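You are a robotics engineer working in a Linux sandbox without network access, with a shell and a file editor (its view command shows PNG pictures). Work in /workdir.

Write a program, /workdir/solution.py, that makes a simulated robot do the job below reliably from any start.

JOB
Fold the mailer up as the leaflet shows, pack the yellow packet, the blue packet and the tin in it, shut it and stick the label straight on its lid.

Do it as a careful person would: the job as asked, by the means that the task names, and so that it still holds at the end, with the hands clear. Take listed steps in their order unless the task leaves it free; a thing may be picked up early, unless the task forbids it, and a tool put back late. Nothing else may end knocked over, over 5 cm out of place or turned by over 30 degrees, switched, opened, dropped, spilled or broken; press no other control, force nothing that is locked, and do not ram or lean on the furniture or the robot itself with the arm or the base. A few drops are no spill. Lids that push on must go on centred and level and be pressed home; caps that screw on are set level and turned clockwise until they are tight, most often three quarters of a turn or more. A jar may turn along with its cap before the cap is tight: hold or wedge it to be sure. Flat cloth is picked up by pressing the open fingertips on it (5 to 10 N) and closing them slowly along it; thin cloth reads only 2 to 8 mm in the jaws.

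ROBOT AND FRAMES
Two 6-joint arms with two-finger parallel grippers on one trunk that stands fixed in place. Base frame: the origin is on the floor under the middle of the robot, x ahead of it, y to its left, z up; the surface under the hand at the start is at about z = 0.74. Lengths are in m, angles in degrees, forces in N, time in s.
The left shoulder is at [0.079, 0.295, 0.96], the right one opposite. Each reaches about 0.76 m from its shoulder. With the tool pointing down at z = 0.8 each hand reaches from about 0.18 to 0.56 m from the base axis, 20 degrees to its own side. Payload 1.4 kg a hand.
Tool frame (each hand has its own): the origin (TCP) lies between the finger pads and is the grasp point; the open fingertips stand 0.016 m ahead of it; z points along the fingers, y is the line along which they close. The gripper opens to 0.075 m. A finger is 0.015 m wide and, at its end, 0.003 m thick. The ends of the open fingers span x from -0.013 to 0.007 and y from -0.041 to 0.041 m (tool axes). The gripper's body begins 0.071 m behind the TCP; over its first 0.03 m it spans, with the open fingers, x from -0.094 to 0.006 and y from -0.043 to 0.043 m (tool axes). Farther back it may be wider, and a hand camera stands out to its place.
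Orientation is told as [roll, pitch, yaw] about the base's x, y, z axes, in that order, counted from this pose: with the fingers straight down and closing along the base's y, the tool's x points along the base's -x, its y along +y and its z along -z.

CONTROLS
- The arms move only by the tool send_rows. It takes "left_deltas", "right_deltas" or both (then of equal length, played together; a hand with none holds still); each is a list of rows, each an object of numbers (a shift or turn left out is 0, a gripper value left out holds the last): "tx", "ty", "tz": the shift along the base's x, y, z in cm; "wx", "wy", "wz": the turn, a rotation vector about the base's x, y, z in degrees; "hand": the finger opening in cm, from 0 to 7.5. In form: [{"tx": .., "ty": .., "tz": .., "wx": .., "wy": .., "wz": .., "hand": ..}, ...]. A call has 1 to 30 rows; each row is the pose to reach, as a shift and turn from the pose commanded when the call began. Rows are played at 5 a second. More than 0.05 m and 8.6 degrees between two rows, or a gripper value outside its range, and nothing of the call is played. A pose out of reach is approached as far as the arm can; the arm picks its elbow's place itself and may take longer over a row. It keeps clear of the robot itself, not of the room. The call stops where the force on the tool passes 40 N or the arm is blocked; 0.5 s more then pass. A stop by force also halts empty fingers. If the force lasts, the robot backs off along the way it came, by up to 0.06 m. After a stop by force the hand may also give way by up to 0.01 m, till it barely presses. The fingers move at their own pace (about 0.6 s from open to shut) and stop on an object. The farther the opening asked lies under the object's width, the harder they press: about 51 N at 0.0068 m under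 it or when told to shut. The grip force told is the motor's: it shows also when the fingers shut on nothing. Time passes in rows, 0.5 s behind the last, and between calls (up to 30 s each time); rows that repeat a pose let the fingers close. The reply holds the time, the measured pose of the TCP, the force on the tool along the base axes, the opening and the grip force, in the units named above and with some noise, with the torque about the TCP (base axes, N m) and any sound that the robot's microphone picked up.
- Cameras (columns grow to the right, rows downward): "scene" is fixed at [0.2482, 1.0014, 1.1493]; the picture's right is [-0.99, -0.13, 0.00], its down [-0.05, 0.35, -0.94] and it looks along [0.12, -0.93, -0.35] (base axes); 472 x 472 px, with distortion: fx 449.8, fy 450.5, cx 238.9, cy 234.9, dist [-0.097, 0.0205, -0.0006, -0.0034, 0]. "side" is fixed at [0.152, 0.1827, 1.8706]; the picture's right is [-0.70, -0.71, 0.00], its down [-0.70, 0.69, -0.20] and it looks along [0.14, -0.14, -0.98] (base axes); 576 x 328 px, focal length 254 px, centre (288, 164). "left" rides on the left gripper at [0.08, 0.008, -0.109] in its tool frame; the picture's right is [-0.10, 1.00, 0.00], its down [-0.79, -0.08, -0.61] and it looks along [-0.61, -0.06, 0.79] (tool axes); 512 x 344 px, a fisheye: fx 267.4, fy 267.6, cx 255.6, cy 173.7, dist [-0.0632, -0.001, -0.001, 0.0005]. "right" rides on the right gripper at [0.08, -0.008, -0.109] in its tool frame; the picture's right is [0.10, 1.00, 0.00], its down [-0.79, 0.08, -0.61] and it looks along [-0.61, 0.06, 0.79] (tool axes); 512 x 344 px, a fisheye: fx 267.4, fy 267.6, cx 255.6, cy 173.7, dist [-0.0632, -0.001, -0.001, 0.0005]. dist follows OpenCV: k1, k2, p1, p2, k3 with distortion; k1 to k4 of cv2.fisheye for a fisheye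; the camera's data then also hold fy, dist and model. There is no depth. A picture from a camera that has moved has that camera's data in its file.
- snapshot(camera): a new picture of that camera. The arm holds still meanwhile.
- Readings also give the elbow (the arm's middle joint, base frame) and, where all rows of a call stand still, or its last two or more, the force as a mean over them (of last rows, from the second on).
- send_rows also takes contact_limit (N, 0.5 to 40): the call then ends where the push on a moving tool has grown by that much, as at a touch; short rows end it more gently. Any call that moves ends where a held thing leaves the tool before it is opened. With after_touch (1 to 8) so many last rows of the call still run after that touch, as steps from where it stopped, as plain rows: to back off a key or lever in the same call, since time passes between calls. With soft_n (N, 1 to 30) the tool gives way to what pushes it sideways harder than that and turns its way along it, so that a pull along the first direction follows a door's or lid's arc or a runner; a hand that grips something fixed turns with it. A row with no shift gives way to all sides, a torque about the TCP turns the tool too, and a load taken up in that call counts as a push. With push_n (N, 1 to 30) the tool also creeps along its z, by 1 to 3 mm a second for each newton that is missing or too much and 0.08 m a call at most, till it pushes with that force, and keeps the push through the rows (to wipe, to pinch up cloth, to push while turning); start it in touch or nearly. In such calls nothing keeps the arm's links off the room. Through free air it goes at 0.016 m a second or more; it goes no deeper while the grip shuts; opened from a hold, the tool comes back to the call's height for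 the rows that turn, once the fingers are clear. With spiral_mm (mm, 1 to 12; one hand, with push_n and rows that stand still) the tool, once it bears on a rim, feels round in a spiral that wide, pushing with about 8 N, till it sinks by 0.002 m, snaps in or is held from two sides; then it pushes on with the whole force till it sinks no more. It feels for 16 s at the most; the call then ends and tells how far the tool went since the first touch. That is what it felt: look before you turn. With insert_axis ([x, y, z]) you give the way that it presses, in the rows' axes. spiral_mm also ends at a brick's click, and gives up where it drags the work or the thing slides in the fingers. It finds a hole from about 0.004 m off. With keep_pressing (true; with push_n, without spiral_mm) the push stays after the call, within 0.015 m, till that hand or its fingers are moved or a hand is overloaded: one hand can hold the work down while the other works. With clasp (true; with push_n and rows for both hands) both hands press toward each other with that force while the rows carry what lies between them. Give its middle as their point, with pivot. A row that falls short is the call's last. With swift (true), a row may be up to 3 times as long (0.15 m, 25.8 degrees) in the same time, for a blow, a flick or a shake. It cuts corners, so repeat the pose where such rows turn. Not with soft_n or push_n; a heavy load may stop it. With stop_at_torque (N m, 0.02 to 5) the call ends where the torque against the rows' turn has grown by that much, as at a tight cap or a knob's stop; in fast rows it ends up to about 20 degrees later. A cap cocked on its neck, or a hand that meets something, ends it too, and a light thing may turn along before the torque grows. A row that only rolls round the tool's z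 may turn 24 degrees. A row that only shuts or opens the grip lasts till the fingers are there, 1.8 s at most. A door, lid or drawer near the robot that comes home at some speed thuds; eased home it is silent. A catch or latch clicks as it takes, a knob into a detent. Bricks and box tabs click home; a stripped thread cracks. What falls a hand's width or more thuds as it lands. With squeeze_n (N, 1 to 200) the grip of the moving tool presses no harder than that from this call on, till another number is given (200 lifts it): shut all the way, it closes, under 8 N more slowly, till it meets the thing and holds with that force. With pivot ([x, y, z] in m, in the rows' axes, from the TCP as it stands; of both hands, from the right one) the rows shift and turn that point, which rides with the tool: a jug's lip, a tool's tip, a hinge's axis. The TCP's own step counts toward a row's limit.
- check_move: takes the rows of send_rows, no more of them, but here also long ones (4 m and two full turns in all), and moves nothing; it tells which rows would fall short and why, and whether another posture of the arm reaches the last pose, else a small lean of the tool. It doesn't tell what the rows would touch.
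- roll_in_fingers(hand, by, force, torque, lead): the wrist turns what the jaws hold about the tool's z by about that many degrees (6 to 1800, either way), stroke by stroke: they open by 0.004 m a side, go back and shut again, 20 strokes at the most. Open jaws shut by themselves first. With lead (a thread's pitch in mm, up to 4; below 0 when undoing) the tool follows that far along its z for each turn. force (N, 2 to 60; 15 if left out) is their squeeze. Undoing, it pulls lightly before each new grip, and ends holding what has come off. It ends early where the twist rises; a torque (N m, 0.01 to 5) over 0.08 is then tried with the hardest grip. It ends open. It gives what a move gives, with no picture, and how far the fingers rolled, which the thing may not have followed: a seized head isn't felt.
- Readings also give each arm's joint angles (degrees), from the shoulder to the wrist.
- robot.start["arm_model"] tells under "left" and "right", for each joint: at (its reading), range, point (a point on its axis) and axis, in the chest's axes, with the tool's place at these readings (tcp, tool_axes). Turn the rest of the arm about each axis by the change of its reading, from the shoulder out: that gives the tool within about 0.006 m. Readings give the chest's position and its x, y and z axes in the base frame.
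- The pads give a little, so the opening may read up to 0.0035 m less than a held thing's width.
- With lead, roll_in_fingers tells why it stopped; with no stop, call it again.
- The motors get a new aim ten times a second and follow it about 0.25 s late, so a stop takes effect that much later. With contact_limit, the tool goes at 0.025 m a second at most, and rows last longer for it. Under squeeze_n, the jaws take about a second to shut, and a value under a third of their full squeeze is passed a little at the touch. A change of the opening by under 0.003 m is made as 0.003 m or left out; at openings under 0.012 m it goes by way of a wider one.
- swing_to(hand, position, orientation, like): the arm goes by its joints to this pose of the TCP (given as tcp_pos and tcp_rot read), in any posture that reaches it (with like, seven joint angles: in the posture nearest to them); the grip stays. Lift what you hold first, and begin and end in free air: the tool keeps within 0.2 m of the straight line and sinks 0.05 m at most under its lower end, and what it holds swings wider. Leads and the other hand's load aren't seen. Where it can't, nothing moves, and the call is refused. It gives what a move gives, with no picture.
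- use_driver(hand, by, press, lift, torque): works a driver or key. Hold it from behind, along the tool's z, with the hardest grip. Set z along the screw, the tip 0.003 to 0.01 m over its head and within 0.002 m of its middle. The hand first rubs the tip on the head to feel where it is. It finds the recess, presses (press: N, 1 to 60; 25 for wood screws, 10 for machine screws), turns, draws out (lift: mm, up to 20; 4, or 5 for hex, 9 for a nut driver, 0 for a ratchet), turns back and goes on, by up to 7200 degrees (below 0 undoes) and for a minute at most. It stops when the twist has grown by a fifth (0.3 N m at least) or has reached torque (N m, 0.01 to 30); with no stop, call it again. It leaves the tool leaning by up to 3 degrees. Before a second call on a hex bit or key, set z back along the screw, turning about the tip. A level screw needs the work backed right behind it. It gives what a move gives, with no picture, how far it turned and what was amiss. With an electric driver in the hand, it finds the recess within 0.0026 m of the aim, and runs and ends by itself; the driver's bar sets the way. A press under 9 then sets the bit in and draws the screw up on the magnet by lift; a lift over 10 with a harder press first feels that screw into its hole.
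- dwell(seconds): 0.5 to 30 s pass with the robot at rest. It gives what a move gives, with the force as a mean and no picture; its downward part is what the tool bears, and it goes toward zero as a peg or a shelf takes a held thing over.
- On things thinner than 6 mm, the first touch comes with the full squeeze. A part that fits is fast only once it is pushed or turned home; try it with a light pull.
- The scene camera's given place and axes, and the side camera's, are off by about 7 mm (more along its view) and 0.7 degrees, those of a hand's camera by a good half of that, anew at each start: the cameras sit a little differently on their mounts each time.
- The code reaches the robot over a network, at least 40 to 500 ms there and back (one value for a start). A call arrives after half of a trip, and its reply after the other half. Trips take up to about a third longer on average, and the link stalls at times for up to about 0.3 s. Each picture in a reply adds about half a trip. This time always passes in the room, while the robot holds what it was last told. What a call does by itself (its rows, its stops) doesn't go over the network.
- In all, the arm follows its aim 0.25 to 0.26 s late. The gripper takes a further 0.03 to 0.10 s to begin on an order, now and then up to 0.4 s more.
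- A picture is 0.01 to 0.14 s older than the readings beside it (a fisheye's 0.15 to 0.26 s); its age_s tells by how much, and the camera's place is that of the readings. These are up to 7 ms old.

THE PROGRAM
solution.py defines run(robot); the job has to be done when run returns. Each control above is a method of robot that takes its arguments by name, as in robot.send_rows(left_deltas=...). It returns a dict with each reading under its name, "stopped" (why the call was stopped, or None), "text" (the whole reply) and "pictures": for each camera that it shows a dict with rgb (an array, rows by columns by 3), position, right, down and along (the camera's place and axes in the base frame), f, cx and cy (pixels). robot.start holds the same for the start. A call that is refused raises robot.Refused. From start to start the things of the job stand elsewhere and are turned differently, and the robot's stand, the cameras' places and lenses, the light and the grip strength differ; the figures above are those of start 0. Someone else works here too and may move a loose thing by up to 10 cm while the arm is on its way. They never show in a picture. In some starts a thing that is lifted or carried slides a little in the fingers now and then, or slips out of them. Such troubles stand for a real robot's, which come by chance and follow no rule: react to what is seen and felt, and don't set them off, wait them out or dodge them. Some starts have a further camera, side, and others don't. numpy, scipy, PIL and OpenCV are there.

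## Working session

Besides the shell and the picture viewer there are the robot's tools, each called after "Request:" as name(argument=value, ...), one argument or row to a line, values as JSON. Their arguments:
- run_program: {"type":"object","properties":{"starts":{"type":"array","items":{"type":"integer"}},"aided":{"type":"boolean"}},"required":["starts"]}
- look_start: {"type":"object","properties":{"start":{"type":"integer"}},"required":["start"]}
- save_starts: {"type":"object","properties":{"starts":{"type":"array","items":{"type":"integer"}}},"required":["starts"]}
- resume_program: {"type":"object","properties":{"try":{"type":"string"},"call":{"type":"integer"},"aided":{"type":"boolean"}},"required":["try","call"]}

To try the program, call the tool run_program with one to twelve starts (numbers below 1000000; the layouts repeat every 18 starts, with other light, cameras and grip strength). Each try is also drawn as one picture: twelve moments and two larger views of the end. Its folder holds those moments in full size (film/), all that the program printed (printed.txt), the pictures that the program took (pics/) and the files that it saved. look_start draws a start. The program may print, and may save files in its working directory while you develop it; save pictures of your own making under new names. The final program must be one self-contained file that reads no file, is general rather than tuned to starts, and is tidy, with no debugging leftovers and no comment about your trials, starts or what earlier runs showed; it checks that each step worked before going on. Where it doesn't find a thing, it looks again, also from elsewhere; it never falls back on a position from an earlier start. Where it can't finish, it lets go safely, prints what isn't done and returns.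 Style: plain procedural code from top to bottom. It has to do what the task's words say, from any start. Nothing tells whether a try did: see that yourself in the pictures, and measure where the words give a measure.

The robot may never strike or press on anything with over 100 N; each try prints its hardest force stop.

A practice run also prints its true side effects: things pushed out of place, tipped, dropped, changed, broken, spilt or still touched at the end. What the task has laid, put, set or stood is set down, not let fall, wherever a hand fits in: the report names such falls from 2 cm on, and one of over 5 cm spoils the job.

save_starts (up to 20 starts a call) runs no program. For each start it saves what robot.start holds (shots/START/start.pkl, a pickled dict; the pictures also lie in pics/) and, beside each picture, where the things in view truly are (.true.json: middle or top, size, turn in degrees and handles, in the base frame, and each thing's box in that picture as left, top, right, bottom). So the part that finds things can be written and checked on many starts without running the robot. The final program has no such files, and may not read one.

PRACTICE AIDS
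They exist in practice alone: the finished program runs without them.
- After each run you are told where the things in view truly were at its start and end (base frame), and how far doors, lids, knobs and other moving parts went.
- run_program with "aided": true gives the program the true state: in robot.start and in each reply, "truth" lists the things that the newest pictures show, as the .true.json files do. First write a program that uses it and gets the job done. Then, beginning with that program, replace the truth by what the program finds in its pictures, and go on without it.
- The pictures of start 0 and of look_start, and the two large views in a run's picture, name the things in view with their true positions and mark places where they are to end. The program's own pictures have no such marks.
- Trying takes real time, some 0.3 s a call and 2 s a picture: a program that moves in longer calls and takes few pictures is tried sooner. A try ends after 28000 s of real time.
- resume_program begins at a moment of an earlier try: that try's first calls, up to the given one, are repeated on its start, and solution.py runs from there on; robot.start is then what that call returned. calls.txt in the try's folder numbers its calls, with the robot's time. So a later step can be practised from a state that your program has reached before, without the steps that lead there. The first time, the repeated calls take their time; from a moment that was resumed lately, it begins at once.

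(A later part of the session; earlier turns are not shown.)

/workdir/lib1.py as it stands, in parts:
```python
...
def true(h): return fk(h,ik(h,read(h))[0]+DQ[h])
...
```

```bash
cd /workdir; ls; ls runs src tools
```

```text
exp.py
lib0.py
lib1.py
pics
runs
shots
solution.py
src
start0
tmp
tools
runs:
002_start0
003_start3
004_start0
004_start8
005_start8
006_start15
007_start15
008_start15

src:
a_base.py
b_blank.py
dbg.py

tools:
build.py
fit0.py
fit1.py
geo.py
sheet.py
```

```bash
cd /workdir; cat src/a_base.py; cat src/dbg.py; cat exp.py; cat tools/build.py
```

```text
"""Fold a roll-end mailer, pack it, shut it and label it with two arms."""
import cv2
import numpy as np
from scipy.ndimage import map_coordinates
from scipy.optimize import least_squares
from scipy.spatial.transform import Rotation

HANDS = ("left", "right")
SIDE = {"left": -1, "right": 1}
OTHER = {"left": "right", "right": "left"}
TABLE = 0.74
UP = np.array([0.0, 0.0, 1.0])
OPEN = 0.075
S = {}  # everything that the program knows about the robot and the scene


class Failed(Exception):
    """A step could not be done."""


# ---------------------------------------------------------------- geometry

def sind(a):
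    return np.sin(np.radians(a))


def cosd(a):
    return np.cos(np.radians(a))


def wrap(a):
    return (a + 180) % 360 - 180


def unit(v):
    v = np.asarray(v, float)
    return v / np.linalg.norm(v)


def cross(a, b):
    return np.array([a[1] * b[2] - a[2] * b[1], a[2] * b[0] - a[0] * b[2], a[0] * b[1] - a[1] * b[0]])


def rot(v):
    return cv2.Rodrigues(np.asarray(v, float))[0]


def rotvec(R):
    return Rotation.from_matrix(R).as_rotvec()


def turn(axis, degrees):
    return rot(np.asarray(axis, float) * np.radians(degrees))


def pose(R=np.eye(3), p=(0, 0, 0)):
    T = np.eye(4)
    T[:3, :3], T[:3, 3] = R, p
    return T


def inv(T):
    return pose(T[:3, :3].T, -T[:3, :3].T @ T[:3, 3])


def apply(T, P):
    return np.asarray(P, float) @ T[:3, :3].T + T[:3, 3]


def nudge(x):
    return pose(rot(x[:3]), x[3:6])


def shifted(T, d):
    return pose(T[:3, :3], T[:3, 3] + d)


def on_table(x, y, yaw):
    return pose(turn(UP, yaw), (x, y, TABLE))


def flat(T):
    return np.array([T[0, 3], T[1, 3], np.degrees(np.arctan2(T[1, 0], T[0, 0]))])


def axes(z, x):
    """The rotation whose third axis is z and whose first lies nearest to x."""
    z = unit(z)
    x = unit(np.asarray(x, float) - z * (np.asarray(x, float) @ z))
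    return np.stack([x, cross(z, x), z], 1)


def between(A, B, s):
    return pose(rot(rotvec(B[:3, :3] @ A[:3, :3].T) * s) @ A[:3, :3], A[:3, 3] + (B[:3, 3] - A[:3, 3]) * s)


def gap(A, B):
    """Distance (m) and angle (degrees) between two poses."""
    c = (np.trace(B[:3, :3] @ A[:3, :3].T) - 1) / 2
    return np.linalg.norm(B[:3, 3] - A[:3, 3]), np.degrees(np.arccos(np.clip(c, -1, 1)))


# ---------------------------------------------------------------- arm kinematics

LIMITS = np.radians([[-148, 173], [-88, 118], [2, 175], [-88, 88], [2, 178], [-118, 118]])
UPPER, FORE, WRIST, BEND = 0.264, 0.2522, 0.074, np.radians(-13.76)
TCP = np.array([0.044, 0, 0.1663])


def shoulder(hand):
    return np.array([0.06, -0.3 * SIDE[hand], 0.96])


def chain(hand, q):
    """Shoulder, elbow, wrist and hand joint, the axis of the last but one joint, and the tool's pose."""
    sg = SIDE[hand]
    out = np.array([np.cos(q[0]), sg * np.sin(q[0]), 0])
    lean = np.array([q[1], q[1] + q[2] + BEND, q[1] + q[2] + q[3], q[1] + q[2] + q[3] - np.pi / 2])
    d = np.outer(np.sin(lean), out) + np.outer(np.cos(lean), UP)
    points = shoulder(hand) + np.cumsum([0.02 * out, UPPER * d[0], FORE * d[1], WRIST * d[2]], 0)
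    R = rot(-sg * d[3] * (q[4] - np.pi / 2)) @ np.stack([-d[3], cross(UP, out), d[2]], 1) @ rot(UP * sg * q[5])
    return points, d[3], pose(R, points[3] + R @ TCP)


def fk(hand, q):
    return chain(hand, q)[2]


def jacobian(hand, q, point):
    """Rows: how each joint moves a point that rides with the tool (first three) and turns the tool."""
    points, swing, T = chain(hand, q)
    sg = SIDE[hand]
    level = np.array([-sg * np.sin(q[0]), np.cos(q[0]), 0])
    spins = np.array([sg * UP, level, level, level, -sg * swing, sg * T[:3, 2]])
    return np.c_[np.cross(spins, point - np.vstack([shoulder(hand), points, points[3]])), spins]


def ik(hand, T):
    """Joint angles for a tool pose, and the degrees left to the nearest limit."""
    sg, R = SIDE[hand], T[:3, :3]
    w = T[:3, 3] - R @ TCP - shoulder(hand)
    heading = np.arctan2(w[1], w[0])
    out = np.array([np.cos(heading), np.sin(heading), 0])
    left = cross(UP, out)
    lean = np.arctan2(R[:, 2] @ out, R[2, 2]) % (2 * np.pi)
    u = np.sin(lean) * out + np.cos(lean) * UP
    a = np.sin(lean) * UP - np.cos(lean) * out
    swing = np.arctan2(R[:, 2] @ left, R[:, 2] @ u)
    roll = np.arctan2(R[:, 0] @ (np.cos(swing) * left - np.sin(swing) * u), -R[:, 0] @ a)
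    w = w - WRIST * u - 0.02 * out
    c = (w @ w - UPPER ** 2 - FORE ** 2) / (2 * UPPER * FORE)
    knee = np.arccos(np.clip(c, -1, 1))
    first = np.arctan2(w @ out, w[2]) - np.arctan2(FORE * np.sin(knee), UPPER + FORE * np.cos(knee))
    q = np.array([sg * heading, first, knee - BEND, lean - first - knee + BEND, np.pi / 2 - sg * swing, sg * roll])
    stretch = knee - 0.3 if c < 1 else 0.7 - c
    return q, np.degrees(min((q - LIMITS[:, 0]).min(), (LIMITS[:, 1] - q).min(), stretch))


# ---------------------------------------------------------------- moving

LAG = np.radians([0.2, 0.33, 0.25, 0.25, 0.28, 0.18])  # by which friction keeps each joint behind its aim


def read_pose(hand):
    reply = S["reply"]
    R = Rotation.from_euler("xyz", reply[hand + "_tcp_rot"], degrees=True).as_matrix()
    return pose(R @ np.diag([-1.0, 1, -1]), reply[hand + "_tcp_pos"])


def true_pose(hand, T=None):
    """The tool's pose with the calibrated joint offsets taken into account."""
    return fk(hand, ik(hand, read_pose(hand) if T is None else T)[0] + S["offset"][hand])


def spare(hand, T):
    q, margin = ik(hand, T)
    q = q - S["offset"][hand]
    return min(margin + 3, np.degrees(min((q - LIMITS[:, 0]).min(), (LIMITS[:, 1] - q).min())))


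def force(hand):
    return np.array(S["reply"].get(hand + "_mean force", S["reply"][hand + "_ft_force"]))


def width(hand):
    return S["reply"][hand + "_grip_width"]


def start_up(robot):
    S.clear()
    S.update(robot=robot, reply=robot.start, white={})
    S["offset"] = {h: np.zeros(6) for h in HANDS}
    S["mount"] = {h: np.zeros(6) for h in HANDS}
    S["slack"] = {h: np.zeros(6) for h in HANDS}
    S["sent"] = {h: read_pose(h) for h in HANDS}
    S["aim"] = dict(S["sent"])
    for name, picture in robot.start["pictures"].items():
        S["white"][name] = white_point(picture["rgb"])


def send(commands, grips, options):
    """Play commanded poses as rows. False if the robot stopped or fell short."""
    calls = {}
    for hand, poses in commands.items():
        base, rows = S["sent"][hand], []
        for T in poses:
            values = [*((T[:3, 3] - base[:3, 3]) * 100), *np.degrees(rotvec(T[:3, :3] @ base[:3, :3].T))]
            rows.append(dict(zip(("tx", "ty", "tz", "wx", "wy", "wz"), map(float, values))))
            if hand in grips:
                rows[-1]["hand"] = float(np.clip(grips[hand] * 100, 0, 7.5))
        calls[hand + "_deltas"] = rows
    reply = S["reply"] = S["robot"].send_rows(**calls, **options)
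    done = True
    for hand, poses in commands.items():
        S["sent"][hand] = poses[-1]
        if reply["stopped"] or any(key.startswith(hand + " hand out of reach") for key in reply):
            print("#DBG stop", hand, reply["stopped"], [v for k, v in reply.items() if "out of reach" in k])
            S["sent"][hand], S["aim"][hand], done = read_pose(hand), true_pose(hand), False
    return done


def move(paths, grips=None, step=0.035, twist=7.0, rest=2, **options):
    """Lead the hands through their lists of true tool poses, side by side, by `step` m a row at most."""
    rows = {hand: [S["aim"][hand]] for hand in paths}
    for i in range(max(map(len, paths.values()))):
        legs = {hand: (rows[hand][-1], path[min(i, len(path) - 1)]) for hand, path in paths.items()}
        count = max(max(d / step, a / twist) for d, a in (gap(*leg) for leg in legs.values()))
        count = max(1, int(np.ceil(count - 1e-3)))
        for hand, leg in legs.items():
            rows[hand] += [between(*leg, (j + 1) / count) for j in range(count)]
    commands = {}
    for hand, poses in rows.items():
        before, commands[hand] = ik(hand, poses[0])[0], []
        for T in poses[1:]:
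            q = ik(hand, T)[0]
            if spare(hand, T) < 0:
                print("#DBG limit", hand, np.round(np.degrees(q)))
            S["slack"][hand] = np.clip(S["slack"][hand] + (q - before) / (0.5 * LAG), -1, 1)
            commands[hand].append(fk(hand, q - S["offset"][hand] + LAG * S["slack"][hand]))
            before = q
        commands[hand] += commands[hand][-1:] * rest
        S["aim"][hand] = poses[-1]
    for i in range(0, len(commands[hand]), 30):
        if not send({h: c[i:i + 30] for h, c in commands.items()}, grips or {}, options):
            return False
    return True


def go(hand, path, grip=None, **options):
    path = path if isinstance(path, list) else [path]
    return move({hand: path}, None if grip is None else {hand: grip}, **options)


def joint_path(hand, A, B):
    """Poses on the way from A to B when all joints turn evenly."""
    a, b = ik(hand, A)[0], ik(hand, B)[0]
    count = int(np.degrees(abs(b - a).max()) / 5) + 1
    return [fk(hand, a + (b - a) * (i + 1) / count) for i in range(count)]


# ---------------------------------------------------------------- cameras

def nominal_mount(hand):
    sg = SIDE[hand]
    return pose(axes((-0.609, 0.0597 * sg, 0.791), (0.0975 * sg, 0.9952, 0)), (0.08, -0.008 * sg, -0.1093))


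def white_point(rgb):
    pixels = rgb[::3, ::3].reshape(-1, 3).astype(float) + 1
    tint = pixels / pixels.mean(1, keepdims=True)
    grey = (np.ptp(tint, axis=1) < 0.25) & (pixels.mean(1) > 70)
    return np.median(tint[grey], 0) if grey.sum() > 100 else np.ones(3)


def view_of(name, picture):
    """A picture with its colours balanced and its camera's best known pose."""
    view = dict(picture, name=name)
    view["pose"] = pose(axes(picture["along"], picture["right"]), picture["position"])
    if name in HANDS:
        view["joints"] = ik(name, view["pose"] @ inv(nominal_mount(name)))[0]
        view["pose"] = camera_pose(name, view["joints"], S["offset"][name], S["mount"][name])
    colour = cv2.GaussianBlur(picture["rgb"].astype(np.float32), (0, 0), 0.7) / S["white"][name].astype(np.float32)
    view["light"] = colour.mean(2)
    view["tint"] = colour / (view["light"][..., None] + 6)
    red, green, blue = view["tint"].transpose(2, 0, 1)
    view["pink"] = red - green - 2.5 * np.maximum(green - blue - 0.08, 0)
    return view


def camera_pose(hand, q, offset, mount):
    return fk(hand, q + offset) @ nominal_mount(hand) @ nudge(mount)


def look(name):
    return view_of(name, S["robot"].snapshot(camera=name)["pictures"][name])


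def project(view, P, T=None):
    """Pixels of base-frame points; T stands in for the camera's pose."""
    T = view["pose"] if T is None else T
    x, y, z = np.moveaxis((np.asarray(P) - T[:3, 3]) @ T[:3, :3], -1, 0)
    if view.get("model") == "fisheye":
        r = np.hypot(x, y) + 1e-12
        t = np.minimum(np.arctan2(r, z), 1.7)
        scale = t * np.polyval([*view["dist"][::-1], 1], t * t) / r
        u, v = x * scale, y * scale
    else:
        u, v = np.clip(x / np.maximum(z, 1e-6), -1.5, 1.5), np.clip(y / np.maximum(z, 1e-6), -1.5, 1.5)
        if "dist" in view:
            k1, k2, p1, p2, k3 = view["dist"]
            r2 = u * u + v * v
            scale = np.polyval([k3, k2, k1, 1], r2)
            u, v = u * scale + 2 * p1 * u * v + p2 * (r2 + 2 * u * u), v * scale + p1 * (r2 + 2 * v * v) + 2 * p2 * u * v
    return np.stack([view["f"] * u + view["cx"], view.get("fy", view["f"]) * v + view["cy"]], -1)


def sample(image, pixels, outside=0.0):
    return map_coordinates(image, [pixels[..., 1], pixels[..., 0]], order=1, cval=outside)


import pickle
np.set_printoptions(precision=4, suppress=True, linewidth=200)
def angles(t=None):
    t=t or S['reply'].get('truth') or []
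    m=[x for x in t if x['name']=='mailer']
    return ' '.join(f"{''.join(w[0] for w in x['name'].split()[1:]) if x['name']!='mailer lid' else 'lid'}={x['now']:.0f}" for x in t if abs(x.get('now',0))>0.5)+(f" | {m[0]['centre']} {m[0]['yaw']} t{m[0]['tilt']}" if m else '')
def at(p,z,x,pt=(0,0,16)):
    R=axes(z,x); return S['box']@pose(R,(np.array(p,float)-R@pt)/1000)
def sh(h,tag='',pt=(0,0,16)):
    f=lambda T:apply(inv(S['box'])@T,np.array(pt)/1000)*1000
    print(tag,h[0],'t=%.0f'%S['reply']['clock'],np.round(f(true_pose(h)),1),'err',np.round(f(true_pose(h))-f(S['aim'][h]),1),'F',np.round(force(h)@S['box'][:3,:3],1),'w%.1f'%(width(h)*1000),angles())
def dump():
    print('STATE',repr({k:{h:np.round(S[k][h],6).tolist() for h in HANDS} for k in ('offset','mount','slack','sent','aim')}|{'box':np.round(S['box'],6).tolist()}))
import base64, zlib
class Counter:
    def __init__(s,r,n=0): s.r=r; s.n=n; s.start=r.start; s.Refused=r.Refused
    def __getattr__(s,k):
        f=getattr(s.r,k)
        def g(**kw):
            s.n+=1; o=f(**kw)
            if 'truth' in o: S['truth']=o['truth']
            return o
        return g
def checkpoint(name):
    st={k:v for k,v in S.items() if k not in ('robot',)}; st['calls']=S['robot'].n
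    st['reply']={k:v for k,v in S['reply'].items() if k!='pictures'}
    pickle.dump(st,open(f'ck_{name}.pkl','wb')); print('CK',name,S['robot'].n)
def restore(robot):
    S.clear(); S.update(pickle.loads(zlib.decompress(base64.b64decode(CKPT)))); S['robot']=Counter(robot,S['calls'])
def rec(h):
    r=S['reply']; T=read_pose(h); q=ik(h,T)[0]; qc=ik(h,S['sent'][h])[0]
    tau=jacobian(h,q,T[:3,3])@np.r_[r[h+'_ft_force'],r[h+'_ft_torque']]
    print('REC',h,np.round(np.degrees(qc-q),2).tolist(),np.round(tau,2).tolist())
def run(robot):
    restore(robot)
    D=[0,sind(25),-cosd(25)]; X=[0,-1,0]
    for p in ([-30,0,-15],[-30,0,-25],[-40,0,-25],[-20,0,-25],[-30,10,-25],[-30,-10,-30],[-30,0,-35]): go('left',at(p,D,X),step=0.005); sh('left'); rec('left')
    pt=(0,-38,16); tilt=30
    Z=[-sind(tilt),0,-cosd(tilt)]
    P=lambda x,z:at([x,0,z],Z,X,pt)
    for x,z in ((255,-2),(245,-2),(238,-2),(232,-2),(226,-2),(220,-2)): go('right',P(x,z),step=0.003); sh('right',pt=pt); rec('right')
    sh('left')
    look('right')
    for x,z in ((222,2),(222,6),(222,12),(222,20),(220,30),(215,45)): go('right',P(x,z),step=0.003); sh('right',pt=pt)
    look('right'); look('scene')
    go('right',P(270,45),step=0.01); sh('right',pt=pt)
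#!/usr/bin/env python3
"""build.py [ckpt.pkl] : src/[a-z]_*.py + dbg + exp.py -> solution.py"""
import sys,glob,base64,zlib,pickle
s=''.join(open(f).read() for f in sorted(glob.glob('/workdir/src/?_*.py')))+open('/workdir/src/dbg.py').read()
if len(sys.argv)>1:
    b=open(sys.argv[1],'rb').read(); s+=f'\nCKPT={base64.b64encode(zlib.compress(b))!r}\n'; print('resume at call',pickle.loads(b)['calls'])
s+='\n'+open('/workdir/exp.py').read()
open('/workdir/solution.py','w').write(s); compile(s,'solution.py','exec')
```

```bash
cd /workdir; cat src/b_blank.py; cat runs/008_start15/printed.txt | head -100
```

```text
# ---------------------------------------------------------------- the flat blank

CARD = 0.0027
HALF_OUTLINE = [
    (10, -126), (87.3, -126), (87.3, -124), (113, -123), (137.5, -108), (137.5, -55.5), (164, -55.5), (164, -52),
    (170.5, -51), (241.5, -48), (241.5, -37), (244, -36), (244, -19), (241.5, -18), (241.5, 18), (244, 19), (244, 36),
    (241.5, 37), (241.5, 48), (170.5, 51), (164, 52), (164, 55.5), (137.5, 55.5), (137.5, 108), (113, 123), (87.3, 124),
    (82, 128), (95, 133), (110, 141), (125, 153), (138, 166), (143.5, 175), (143.5, 202), (80, 224), (79.3, 231),
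    (75, 232), (75, 278), (72, 287), (65, 294.5), (55, 297.5)]
OUTLINE = np.array(HALF_OUTLINE + [(-x, y) for x, y in HALF_OUTLINE[::-1]]) / 1000
CELL = 0.005
GRID = np.stack(np.meshgrid(np.arange(-0.15, 1.05, CELL), np.arange(-0.75, 0.8, CELL), [TABLE], indexing="ij"), -1)[:, :, 0]


def along_edges(polygon, spacing):
    """Points along an anticlockwise polygon, with the direction of the edge at each."""
    points, directions = [], []
    for a, b in zip(polygon, np.roll(polygon, -1, 0)):
        count = int(np.linalg.norm(b - a) / spacing)
        points += [a + (b - a) * (i + 0.5) / count for i in range(count)]
        directions += [unit(b - a)] * count
    return np.array(points), np.array(directions)


def pink_evidence(view):
    """The table from above: +1 where it shows pink, -1 where it shows something else, 0 where it is hidden."""
    pixels = project(view, GRID)
    seen = sample(view["light"], pixels) > 0.5 * np.percentile(view["light"], 70)
    return (np.clip((sample(view["pink"], pixels) - 0.17) * 12, -1, 1) * seen).astype(np.float32)


def search_blank(views):
    """The blank's rough pose, and the share of it that the pictures show pink."""
    evidence = np.clip(sum(map(pink_evidence, views)), -1, 1)
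    half, best = 66, (-np.inf, None)
    for yaw in range(0, 360, 4):
        shape = np.zeros((2 * half + 1,) * 2, np.float32)
        corners = OUTLINE @ turn(UP, yaw)[:2, :2].T / CELL + half
        cv2.fillPoly(shape, [np.round(corners[:, ::-1] * 16).astype(np.int32)], 1, shift=4)
        rim = cv2.dilate(shape, np.ones((9, 9))) - shape
        scores = cv2.matchTemplate(evidence, shape - 0.7 * rim, cv2.TM_CCORR)
        i, j = np.unravel_index(scores.argmax(), scores.shape)
        if scores[i, j] > best[0]:
            share = (shape * (evidence[i:i + 2 * half + 1, j:j + 2 * half + 1] > 0)).sum() / shape.sum()
            best = (scores[i, j], on_table(*GRID[i + half, j + half, :2], yaw), share)
    return best[1:]


def pink_edges(view, pixels, normals, reach):
    """How far along each normal the picture turns from pink to plain, and whether it does."""
    steps = np.arange(-reach - 3, reach + 3.1, 0.5)
    probe = pixels[:, None] + normals[:, None] * steps[:, None]
    pink, light = sample(view["pink"], probe, np.nan), sample(view["light"], probe)
    drop = np.nan_to_num(pink[:, 4:-8] - pink[:, 8:-4])
    drop *= (light[:, 12:] > 0.7 * light[:, :-12]) & (pink[:, :-12] > 0.2) & (pink[:, 12:] < 0.17) & (light[:, :-12] > 35)
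    rows, j = np.arange(len(drop)), np.clip(drop.argmax(1), 1, drop.shape[1] - 2)
    before, peak, after = drop[rows, j - 1], drop[rows, j], drop[rows, j + 1]
    fine = np.clip(0.5 * (before - after) / np.minimum(before - 2 * peak + after, -1e-6), -1, 1)
    return steps[6:-6][j] + 0.5 * fine, peak > 0.08


def image_normals(view, points, tangents, outward, T=None):
    pixels = project(view, points, T)
    t = project(view, points + tangents * 1e-3, T) - pixels
    normals = t[:, ::-1] * [1, -1] / (np.linalg.norm(t, axis=1, keepdims=True) + 1e-9)
    flip = ((project(view, points + outward * 1e-3, T) - pixels) * normals).sum(1) < 0
    normals[flip] *= -1
    return pixels, normals


def fit_blank(view, blank):
    """The camera's pose in the blank's frame from the outline, with its weight matrix; None if it does not fit."""
    points, tangents = along_edges(OUTLINE, 0.004)
    keep = (abs(points[:, 0]) > 0.011) | (points[:, 1] > 0)
    points = np.c_[points, np.full(len(points), CARD / 2)][keep]
    tangents = np.c_[tangents, np.zeros(len(tangents))][keep]
    T = inv(blank) @ view["pose"]
    for reach in (24, 16, 10, 6, 4, 3):
        pixels, normals = image_normals(view, points, tangents, np.cross(tangents, UP), T)
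        offsets, good = pink_edges(view, pixels, normals, reach)
        if good.sum() < 100:
            return None
        target = (pixels + normals * offsets[:, None])[good]

        def misfit(x):
            errors = ((project(view, points[good], T @ nudge(x)) - target) * normals[good]).sum(1)
            return np.r_[errors, x[3:] * 50]

        fit = least_squares(misfit, np.zeros(6), loss="soft_l1", f_scale=reach / 6, x_scale=0.01, max_nfev=8)
        T = T @ nudge(fit.x)
    if np.median(abs(fit.fun)) > 0.55:
        return None
    spread = np.linalg.inv(fit.jac.T @ fit.jac) * 1.0 ** 2 + np.diag([0.002] * 3 + [0.0006] * 3) ** 2
    return T, np.linalg.cholesky(np.linalg.inv(spread)).T


# ---------------------------------------------------------------- calibration of the arms on the blank

def solve_calibration(shots, blanks):
    """Joint offsets, camera mounts and the blank's poses that explain all shots; returns the last shot's misfit."""
    prior = np.tile(np.r_[np.radians([1.5, 1.5, 1.5, 3, 2, 3]), np.radians([0.4] * 3), [0.004] * 3], 2)

    def misfit(x):
        errors = [x[:24] / prior]
        for hand, q, T, weight, index in shots:
            arm = x[12 * HANDS.index(hand):][:12]
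            D = inv(on_table(*x[24 + 3 * index:][:3]) @ T) @ camera_pose(hand, q, arm[:6], arm[6:])
            errors.append(weight @ np.r_[cv2.Rodrigues(D[:3, :3])[0].ravel(), D[:3, 3]])
        return np.concatenate(errors)

    start = np.concatenate([np.r_[S["offset"][h], S["mount"][h]] for h in HANDS] + [flat(b) for b in blanks])
    scale = np.r_[prior, [0.01, 0.01, 1] * len(blanks)]
    fit = least_squares(misfit, start, x_scale=scale, max_nfev=8)
    return fit.x, np.linalg.norm(fit.fun[-6:])


def keep_calibration(x, blanks):
    for i, hand in enumerate(HANDS):
        S["aim"][hand] = fk(hand, ik(hand, S["aim"][hand])[0] - S["offset"][hand] + x[12 * i:12 * i + 6])
        S["offset"][hand], S["mount"][hand] = x[12 * i:12 * i + 6], x[12 * i + 6:12 * i + 12]
    blanks[:] = [on_table(*b) for b in x[24:].reshape(-1, 3)]
    S["box"] = blanks[-1]


def parked(hand):
    return pose(axes((0.25, 0, -1), (-1, 0, 0)), (0.3, -0.42 * SIDE[hand], 0.98))


def calibration_poses(hand, count):
    """Varied, reachable poses in free air from which the hand's camera sees the blank."""
    rng = np.random.default_rng(1)
    middle = apply(S["box"], (0, 0.05, 0))
    out = unit((middle - shoulder(hand)) * [1, 1, 0])
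    found = []
    for _ in range(1500):
        z = turn(UP, rng.uniform(-100, 100)) @ out * np.tan(np.radians(rng.uniform(0, 50))) - UP
        R = axes(z, turn(UP, rng.uniform(-105, 105)) @ -out)
        sight = R @ unit((-0.4, 0, 0.9))
        if sight[2] > -0.6:
            continue
        camera = middle + sight * rng.uniform(0.22, 0.3) / sight[2] + np.r_[rng.uniform(-0.04, 0.04, 2), 0]
        T = pose(R, camera - R @ (0.08, 0, -0.109))
        q, margin = ik(hand, T)
        lowest = apply(T, [(0, 0.04, 0.016), (0, -0.04, 0.016), (-0.094, 0, -0.06), (0.1, 0, -0.11)])
        if margin > 12 and lowest[:, 2].min() > TABLE + 0.11 and 0.22 < lowest[:, 0].min() and lowest[:, 0].max() < 0.57:
            if (lowest[:, 1] * SIDE[hand]).max() < 0.2:
                found.append((q, T))
    if len(found) < count:
        raise Failed("no place to look at the blank from")
    joints = np.array([q for q, _ in found]) * [2, 1.5, 1, 1, 1, 0.7]
    chosen = [int(np.linalg.norm(joints - joints.mean(0), axis=1).argmin())]
    while len(chosen) < count:
        chosen.append(int(np.linalg.norm(joints[:, None] - joints[chosen], axis=2).min(1).argmax()))
    order = chosen[:1]
    while len(order) < count:
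        order.append(min(set(chosen) - set(order), key=lambda i: abs(joints[i] - joints[order[-1]]).max()))
    return [found[i][1] for i in order]


def glide(hand, T, grip=None):
    """Through free air, by the joints, never lower than the lower end."""
    floor = min(S["aim"][hand][2, 3], T[2, 3])
    path = [shifted(P, UP * max(0, floor - P[2, 3])) for P in joint_path(hand, S["aim"][hand], T)]
    return go(hand, path, grip, rest=4)


def calibrate():
    """Find the blank, and learn from pictures of it how far each arm's readings are off."""
    move({h: joint_path(h, S["aim"][h], parked(h)) for h in HANDS}, {h: OPEN for h in HANDS})
    S["box"], share = search_blank([look("scene"), look("left"), look("right")])
    if share < 0.4:
        S["box"] = on_table(0.42, 0, -90)
    shots, blanks = [], []
    for hand in HANDS:
        for T in calibration_poses(hand, 8):
            glide(hand, T)
            view = look(hand)
            guess = S["box"]
            fit = fit_blank(view, guess) if any(s[0] == hand for s in shots) else None
            if fit is None:
                guess = search_blank([view])[0]
                fit = fit_blank(view, guess)
            if fit is None:
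                print("#DBG no fit")
                continue
            blanks += [] if blanks else [guess]
            x, misfit = solve_calibration(shots + [(hand, view["joints"], *fit, len(blanks) - 1)], blanks)
            if misfit > 7:  # the blank has been moved
                blanks.append(on_table(*flat(view["pose"] @ inv(fit[0]))))
                x, misfit = solve_calibration(shots + [(hand, view["joints"], *fit, len(blanks) - 1)], blanks)
            shots.append((hand, view["joints"], *fit, len(blanks) - 1))
            keep_calibration(x, blanks)
            print("#DBG cal", hand, round(misfit, 1), len(blanks), np.round(np.degrees(S["offset"][hand]), 1), np.round(flat(S["box"]), 4))
        glide(hand, parked(hand))
        if sum(s[0] == hand for s in shots) < 5:
            raise Failed("the blank was not seen well enough")
 l t=138 [-29.4   4.1   3.9] err [ 0.6  4.1 18.9] F [ 0.6 -1.5  5.2] w0.0  | [0.495, 0.021, 0.741] -130.0 t0
REC left [0.01, 2.45, 0.66, -1.88, 0.14, 0.05] [0.09, -1.81, -0.39, 0.38, -0.05, 0.06]
 l t=140 [-30.1   7.9   3.5] err [-0.1  7.9 28.5] F [ 0.6 -3.  10.1] w0.0  | [0.497, 0.02, 0.741] -130.0 t0
REC left [0.01, 3.54, 0.66, -2.06, 0.18, 0.06] [0.06, -4.39, -1.69, 0.23, -0.03, 0.03]
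 l t=141 [-34.6  11.3   3.9] err [ 5.4 11.3 28.9] F [ 2.2 -3.5  7.2] w0.0  | [0.501, 0.019, 0.741] -130.0 t0
REC left [-0.66, 3.18, 0.86, -1.73, 0.67, -0.74] [0.3, -3.0, -0.74, 0.53, -0.16, 0.1]
 l t=143 [-30.1  12.2   3.9] err [-10.1  12.2  28.9] F [-1.3 -1.9  9.5] w0.0  | [0.501, 0.019, 0.741] -130.0 t0
REC left [0.63, 2.46, 1.3, -1.24, -0.77, 0.52] [-1.06, -4.29, -1.84, -0.01, 0.34, -0.09]
 l t=145 [-32.9  20.9   3.6] err [-2.9 10.9 28.6] F [ 1.2 -5.   8.3] w0.0  | [0.506, 0.015, 0.741] -131.0 t0
REC left [-0.3, 3.01, 0.98, -1.43, -0.85, -0.44] [0.33, -2.96, -0.64, 0.6, -0.09, 0.1]
 l t=147 [-33.9  19.9   4. ] err [-3.9 29.9 34. ] F [0.6 0.8 7.6] w0.0  | [0.506, 0.015, 0.741] -131.0 t0
REC left [-0.32, 2.05, 2.27, 1.39, 0.09, -0.42] [0.19, -3.85, -1.97, -0.36, -0.08, 0.04]
 l t=149 [-32.   20.8   3.6] err [-2.  20.8 38.6] F [ 1.1 -6.4 11.4] w0.0  | [0.506, 0.015, 0.741] -131.0 t0
REC left [0.13, 3.73, 1.56, -0.92, 0.44, 0.12] [0.13, -4.54, -1.31, 0.53, -0.14, 0.09]
 r t=151 [255.3  -2.9  -1.6] err [ 0.3 -2.9  0.4] F [ 0.8 -0.1  2.4] w75.0  | [0.506, 0.015, 0.741] -131.0 t0
REC right [0.04, 0.42, 0.14, -0.52, 0.02, -0.19] [-0.01, -0.46, -0.28, -0.07, -0.07, 0.0]
 r t=153 [253.3  -2.7  -1.8] err [ 8.3 -2.7  0.2] F [ 5.  -0.1  5.2] w75.0  | [0.506, 0.015, 0.741] -131.0 t0
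REC right [0.73, 0.83, -0.4, -1.98, 0.33, 0.5] [-0.45, -0.83, 0.2, 0.31, -0.01, -0.06]
#DBG stop right stopped in row 4 (right hand): the force on the tool passed its limit at 40 N (the readings are from after the stop); the commanded pose is now the measured one []
 r t=154 [247.4  -4.4  -1.3] err [0. 0. 0.] F [-0.1  0.8  0.3] w75.0  | [0.507, 0.015, 0.742] -131.0 t0
REC right [0.0, 0.0, 0.0, 0.0, 0.0, 0.0] [-0.22, -0.2, -0.3, -0.14, 0.09, -0.0]
 r t=156 [245.2  -4.6  -1.5] err [13.2 -4.6  0.5] F [ 6.8  1.2 12.1] w75.0  | [0.507, 0.015, 0.742] -131.0 t0
REC right [0.8, 1.22, -0.5, -3.9, 0.01, 0.38] [-1.43, -1.97, 0.61, 0.95, 0.25, -0.11]
 r t=158 [231.6  -1.3  -0.9] err [ 5.6 -1.3  1.1] F [ 2.4 -0.5  2. ] w75.0  | [0.512, 0.021, 0.741] -132.0 t0
REC right [0.21, 1.07, -0.44, -1.37, -0.32, 0.54] [0.09, -0.22, 0.31, 0.26, -0.13, -0.02]
 r t=160 [220.8  -0.3  -1.3] err [ 0.8 -0.3  0.7] F [1.5 0.  2. ] w75.0  | [0.52, 0.029, 0.741] -134.0 t0
REC right [0.14, 0.56, -0.22, -0.22, 0.05, 0.07] [-0.55, -0.47, -0.26, -0.06, 0.15, -0.02]
 l t=160 [-32.3  22.5   6.4] err [-2.3 22.5 41.4] F [-0.4  0.2  0. ] w0.0  | [0.52, 0.029, 0.741] -134.0 t0
 r t=161 [222.9   0.6   0.8] err [ 0.9  0.6 -1.2] F [-1.   0.6 -1.4] w75.0  | [0.52, 0.029, 0.741] -134.0 t0
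 r t=163 [222.2   1.4   5.9] err [ 0.2  1.4 -0.1] F [-0.9  0.4 -1. ] w75.0  | [0.52, 0.029, 0.741] -134.0 t0
 r t=164 [221.8   1.4  10.9] err [-0.2  1.4 -1.1] F [ 0.1  0.3 -1.2] w75.0  | [0.52, 0.029, 0.741] -134.0 t0
 r t=166 [221.5   1.9  19.8] err [-0.5  1.9 -0.2] F [-0.2 -0.3 -0.9] w75.0  | [0.52, 0.029, 0.741] -134.0 t0
 r t=168 [219.1   0.6  29.6] err [-0.9  0.6 -0.4] F [ 0.3 -0.1 -1.3] w75.0  | [0.52, 0.029, 0.741] -134.0 t0
 r t=170 [214.   -0.6  44.4] err [-1.  -0.6 -0.6] F [ 0.1  0.5 -1.3] w75.0  | [0.52, 0.029, 0.741] -134.0 t0
 r t=173 [270.3  -1.   43.3] err [ 0.3 -1.  -1.7] F [-1.   0.7 -0.5] w75.0  | [0.52, 0.029, 0.741] -134.0 t0
```

```bash
cd /workdir; ls pics tmp start0/pics shots/15 shots/15/pics runs/008_start15 runs/008_start15/*/ | head -120; python3 -c "
import json
d=json.load(open('shots/15/pics/000_side.true.json'))
print(json.dumps(d)[:5000])"
```

```text
pics:

runs/008_start15:
calls.txt
film
film.png
pics
printed.txt
solution.py

runs/008_start15/film/:
00_113s.png
01_121s.png
02_128s.png
03_128s.png
04_136s.png
05_145s.png
06_153s.png
07_161s.png
08_170s.png
09_170s.png
10_171s.png
11_173s.png

runs/008_start15/pics/:
074_right.json
074_right.png
090_right.json
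090_right.png
099_right.json
099_right.png
100_scene.json
100_scene.png

shots/15:
pics
start.pkl

shots/15/pics:
000_left.json
000_left.png
000_left.true.json
000_right.json
000_right.png
000_right.true.json
000_scene.json
000_scene.png
000_scene.true.json
000_side.json
000_side.png
000_side.true.json

start0/pics:
000_left.json
000_left.png
000_right.json
000_right.png
000_scene.json
000_scene.png
000_side.json
000_side.png

tmp:
a.png
an.py
an2.py
avg.npy
b.png
c.png
cal0.pkl
cal8.pkl
t.py
{"time_s": 0.0, "things": [{"name": "mailer", "centre": [0.491, 0.023, 0.741], "size": [0.181, 0.108, 0.003], "yaw": -130.0, "tilt": 0, "foot_top_z": [0.74, 0.743], "box": [248, 133, 296, 164]}, {"name": "packet", "centre": [0.343, 0.178, 0.748], "size": [0.116, 0.046, 0.016], "yaw": 168.0, "tilt": 0, "foot_top_z": [0.74, 0.756], "box": [261, 191, 285, 218]}, {"name": "mailer inside", "top": [0.494, 0.021, 0.743], "size": [0.137, 0.081], "yaw": -130.0}, {"name": "packet", "centre": [0.421, 0.365, 0.748], "size": [0.116, 0.046, 0.016], "yaw": 127.0, "tilt": 0, "foot_top_z": [0.74, 0.756], "box": [215, 208, 230, 240]}, {"name": "tin", "centre": [0.603, 0.302, 0.748], "size": [0.116, 0.046, 0.016], "yaw": 10.0, "tilt": 0, "foot_top_z": [0.74, 0.756], "box": [187, 167, 217, 191]}, {"name": "label", "centre": [0.566, -0.298, 0.815], "size": [0.06, 0.09, 0.0], "yaw": -123.0, "tilt": 0, "foot_top_z": [0.814, 0.816], "box": [305, 60, 326, 86]}, {"name": "mailer front wall", "centre": [0.422, 0.081, 0.741], "moves": "turns", "axis": [0.64, 0.77, 0.0], "pivot": [0.45, 0.058, 0.741], "now": 0.0, "shut_open": [90.0, 0.0], "box": [251, 160, 298, 181]}, {"name": "mailer left front ear", "centre": [0.494, 0.166, 0.741], "handles": [[0.509, 0.177, 0.741]], "moves": "turns", "axis": [0.77, -0.64, 0.0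], "pivot": [0.477, 0.149, 0.741], "now": -0.0, "shut_open": [90.0, 0.0], "box": [241, 165, 252, 179]}, {"name": "mailer right front ear", "centre": [0.351, -0.005, 0.741], "handles": [[0.343, -0.022, 0.741]], "moves": "turns", "axis": [-0.77, 0.64, 0.0], "pivot": [0.365, 0.015, 0.741], "now": -0.0, "shut_open": [90.0, 0.0], "box": [295, 159, 309, 177]}, {"name": "mailer right inner wall", "centre": [0.359, -0.135, 0.741], "handles": [[0.341, -0.157, 0.741]], "moves": "turns", "axis": [-0.77, 0.64, 0.0], "pivot": [0.382, -0.108, 0.741], "now": 0.0, "shut_open": [90.0, 0.0]}, {"name": "mailer right wall top", "centre": [0.384, -0.105, 0.741], "moves": "turns", "axis": [-0.77, 0.64, 0.0], "pivot": [0.386, -0.103, 0.741], "now": 0.0, "shut_open": [90.0, 0.0]}, {"name": "mailer right outer wall", "centre": [0.41, -0.075, 0.741], "moves": "turns", "axis": [-0.77, 0.64, 0.0], "pivot": [0.433, -0.046, 0.741], "now": -0.0, "shut_open": [90.0, 0.0], "box": [293, 131, 314, 160]}, {"name": "mailer left outer wall", "centre": [0.573, 0.121, 0.741], "moves": "turns", "axis": [0.77, -0.64, 0.0], "pivot": [0.549, 0.093, 0.741], "now": -0.0, "shut_open": [90.0, 0.0], "box": [230, 138, 251, 167]}, {"name": "mailer left wall top", "centre": [0.598, 0.152, 0.741], "moves": "turns", "axis": [0.77, -0.64, 0.0], "pivot": [0.596, 0.149, 0.741], "now": 0.0, "shut_open": [90.0, 0.0], "box": [229, 140, 232, 166]}, {"name": "mailer left inner wall", "centre": [0.623, 0.182, 0.741], "handles": [[0.642, 0.204, 0.741]], "moves": "turns", "axis": [0.77, -0.64, 0.0], "pivot": [0.6, 0.154, 0.741], "now": 0.0, "shut_open": [90.0, 0.0], "box": [210, 141, 231, 167]}, {"name": "mailer right back ear", "centre": [0.488, -0.119, 0.741], "handles": [[0.474, -0.131, 0.741]], "moves": "turns", "axis": [-0.77, 0.64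, 0.0], "pivot": [0.505, -0.102, 0.741], "now": 0.0, "shut_open": [90.0, 0.0], "box": [290, 116, 304, 132]}]}
```

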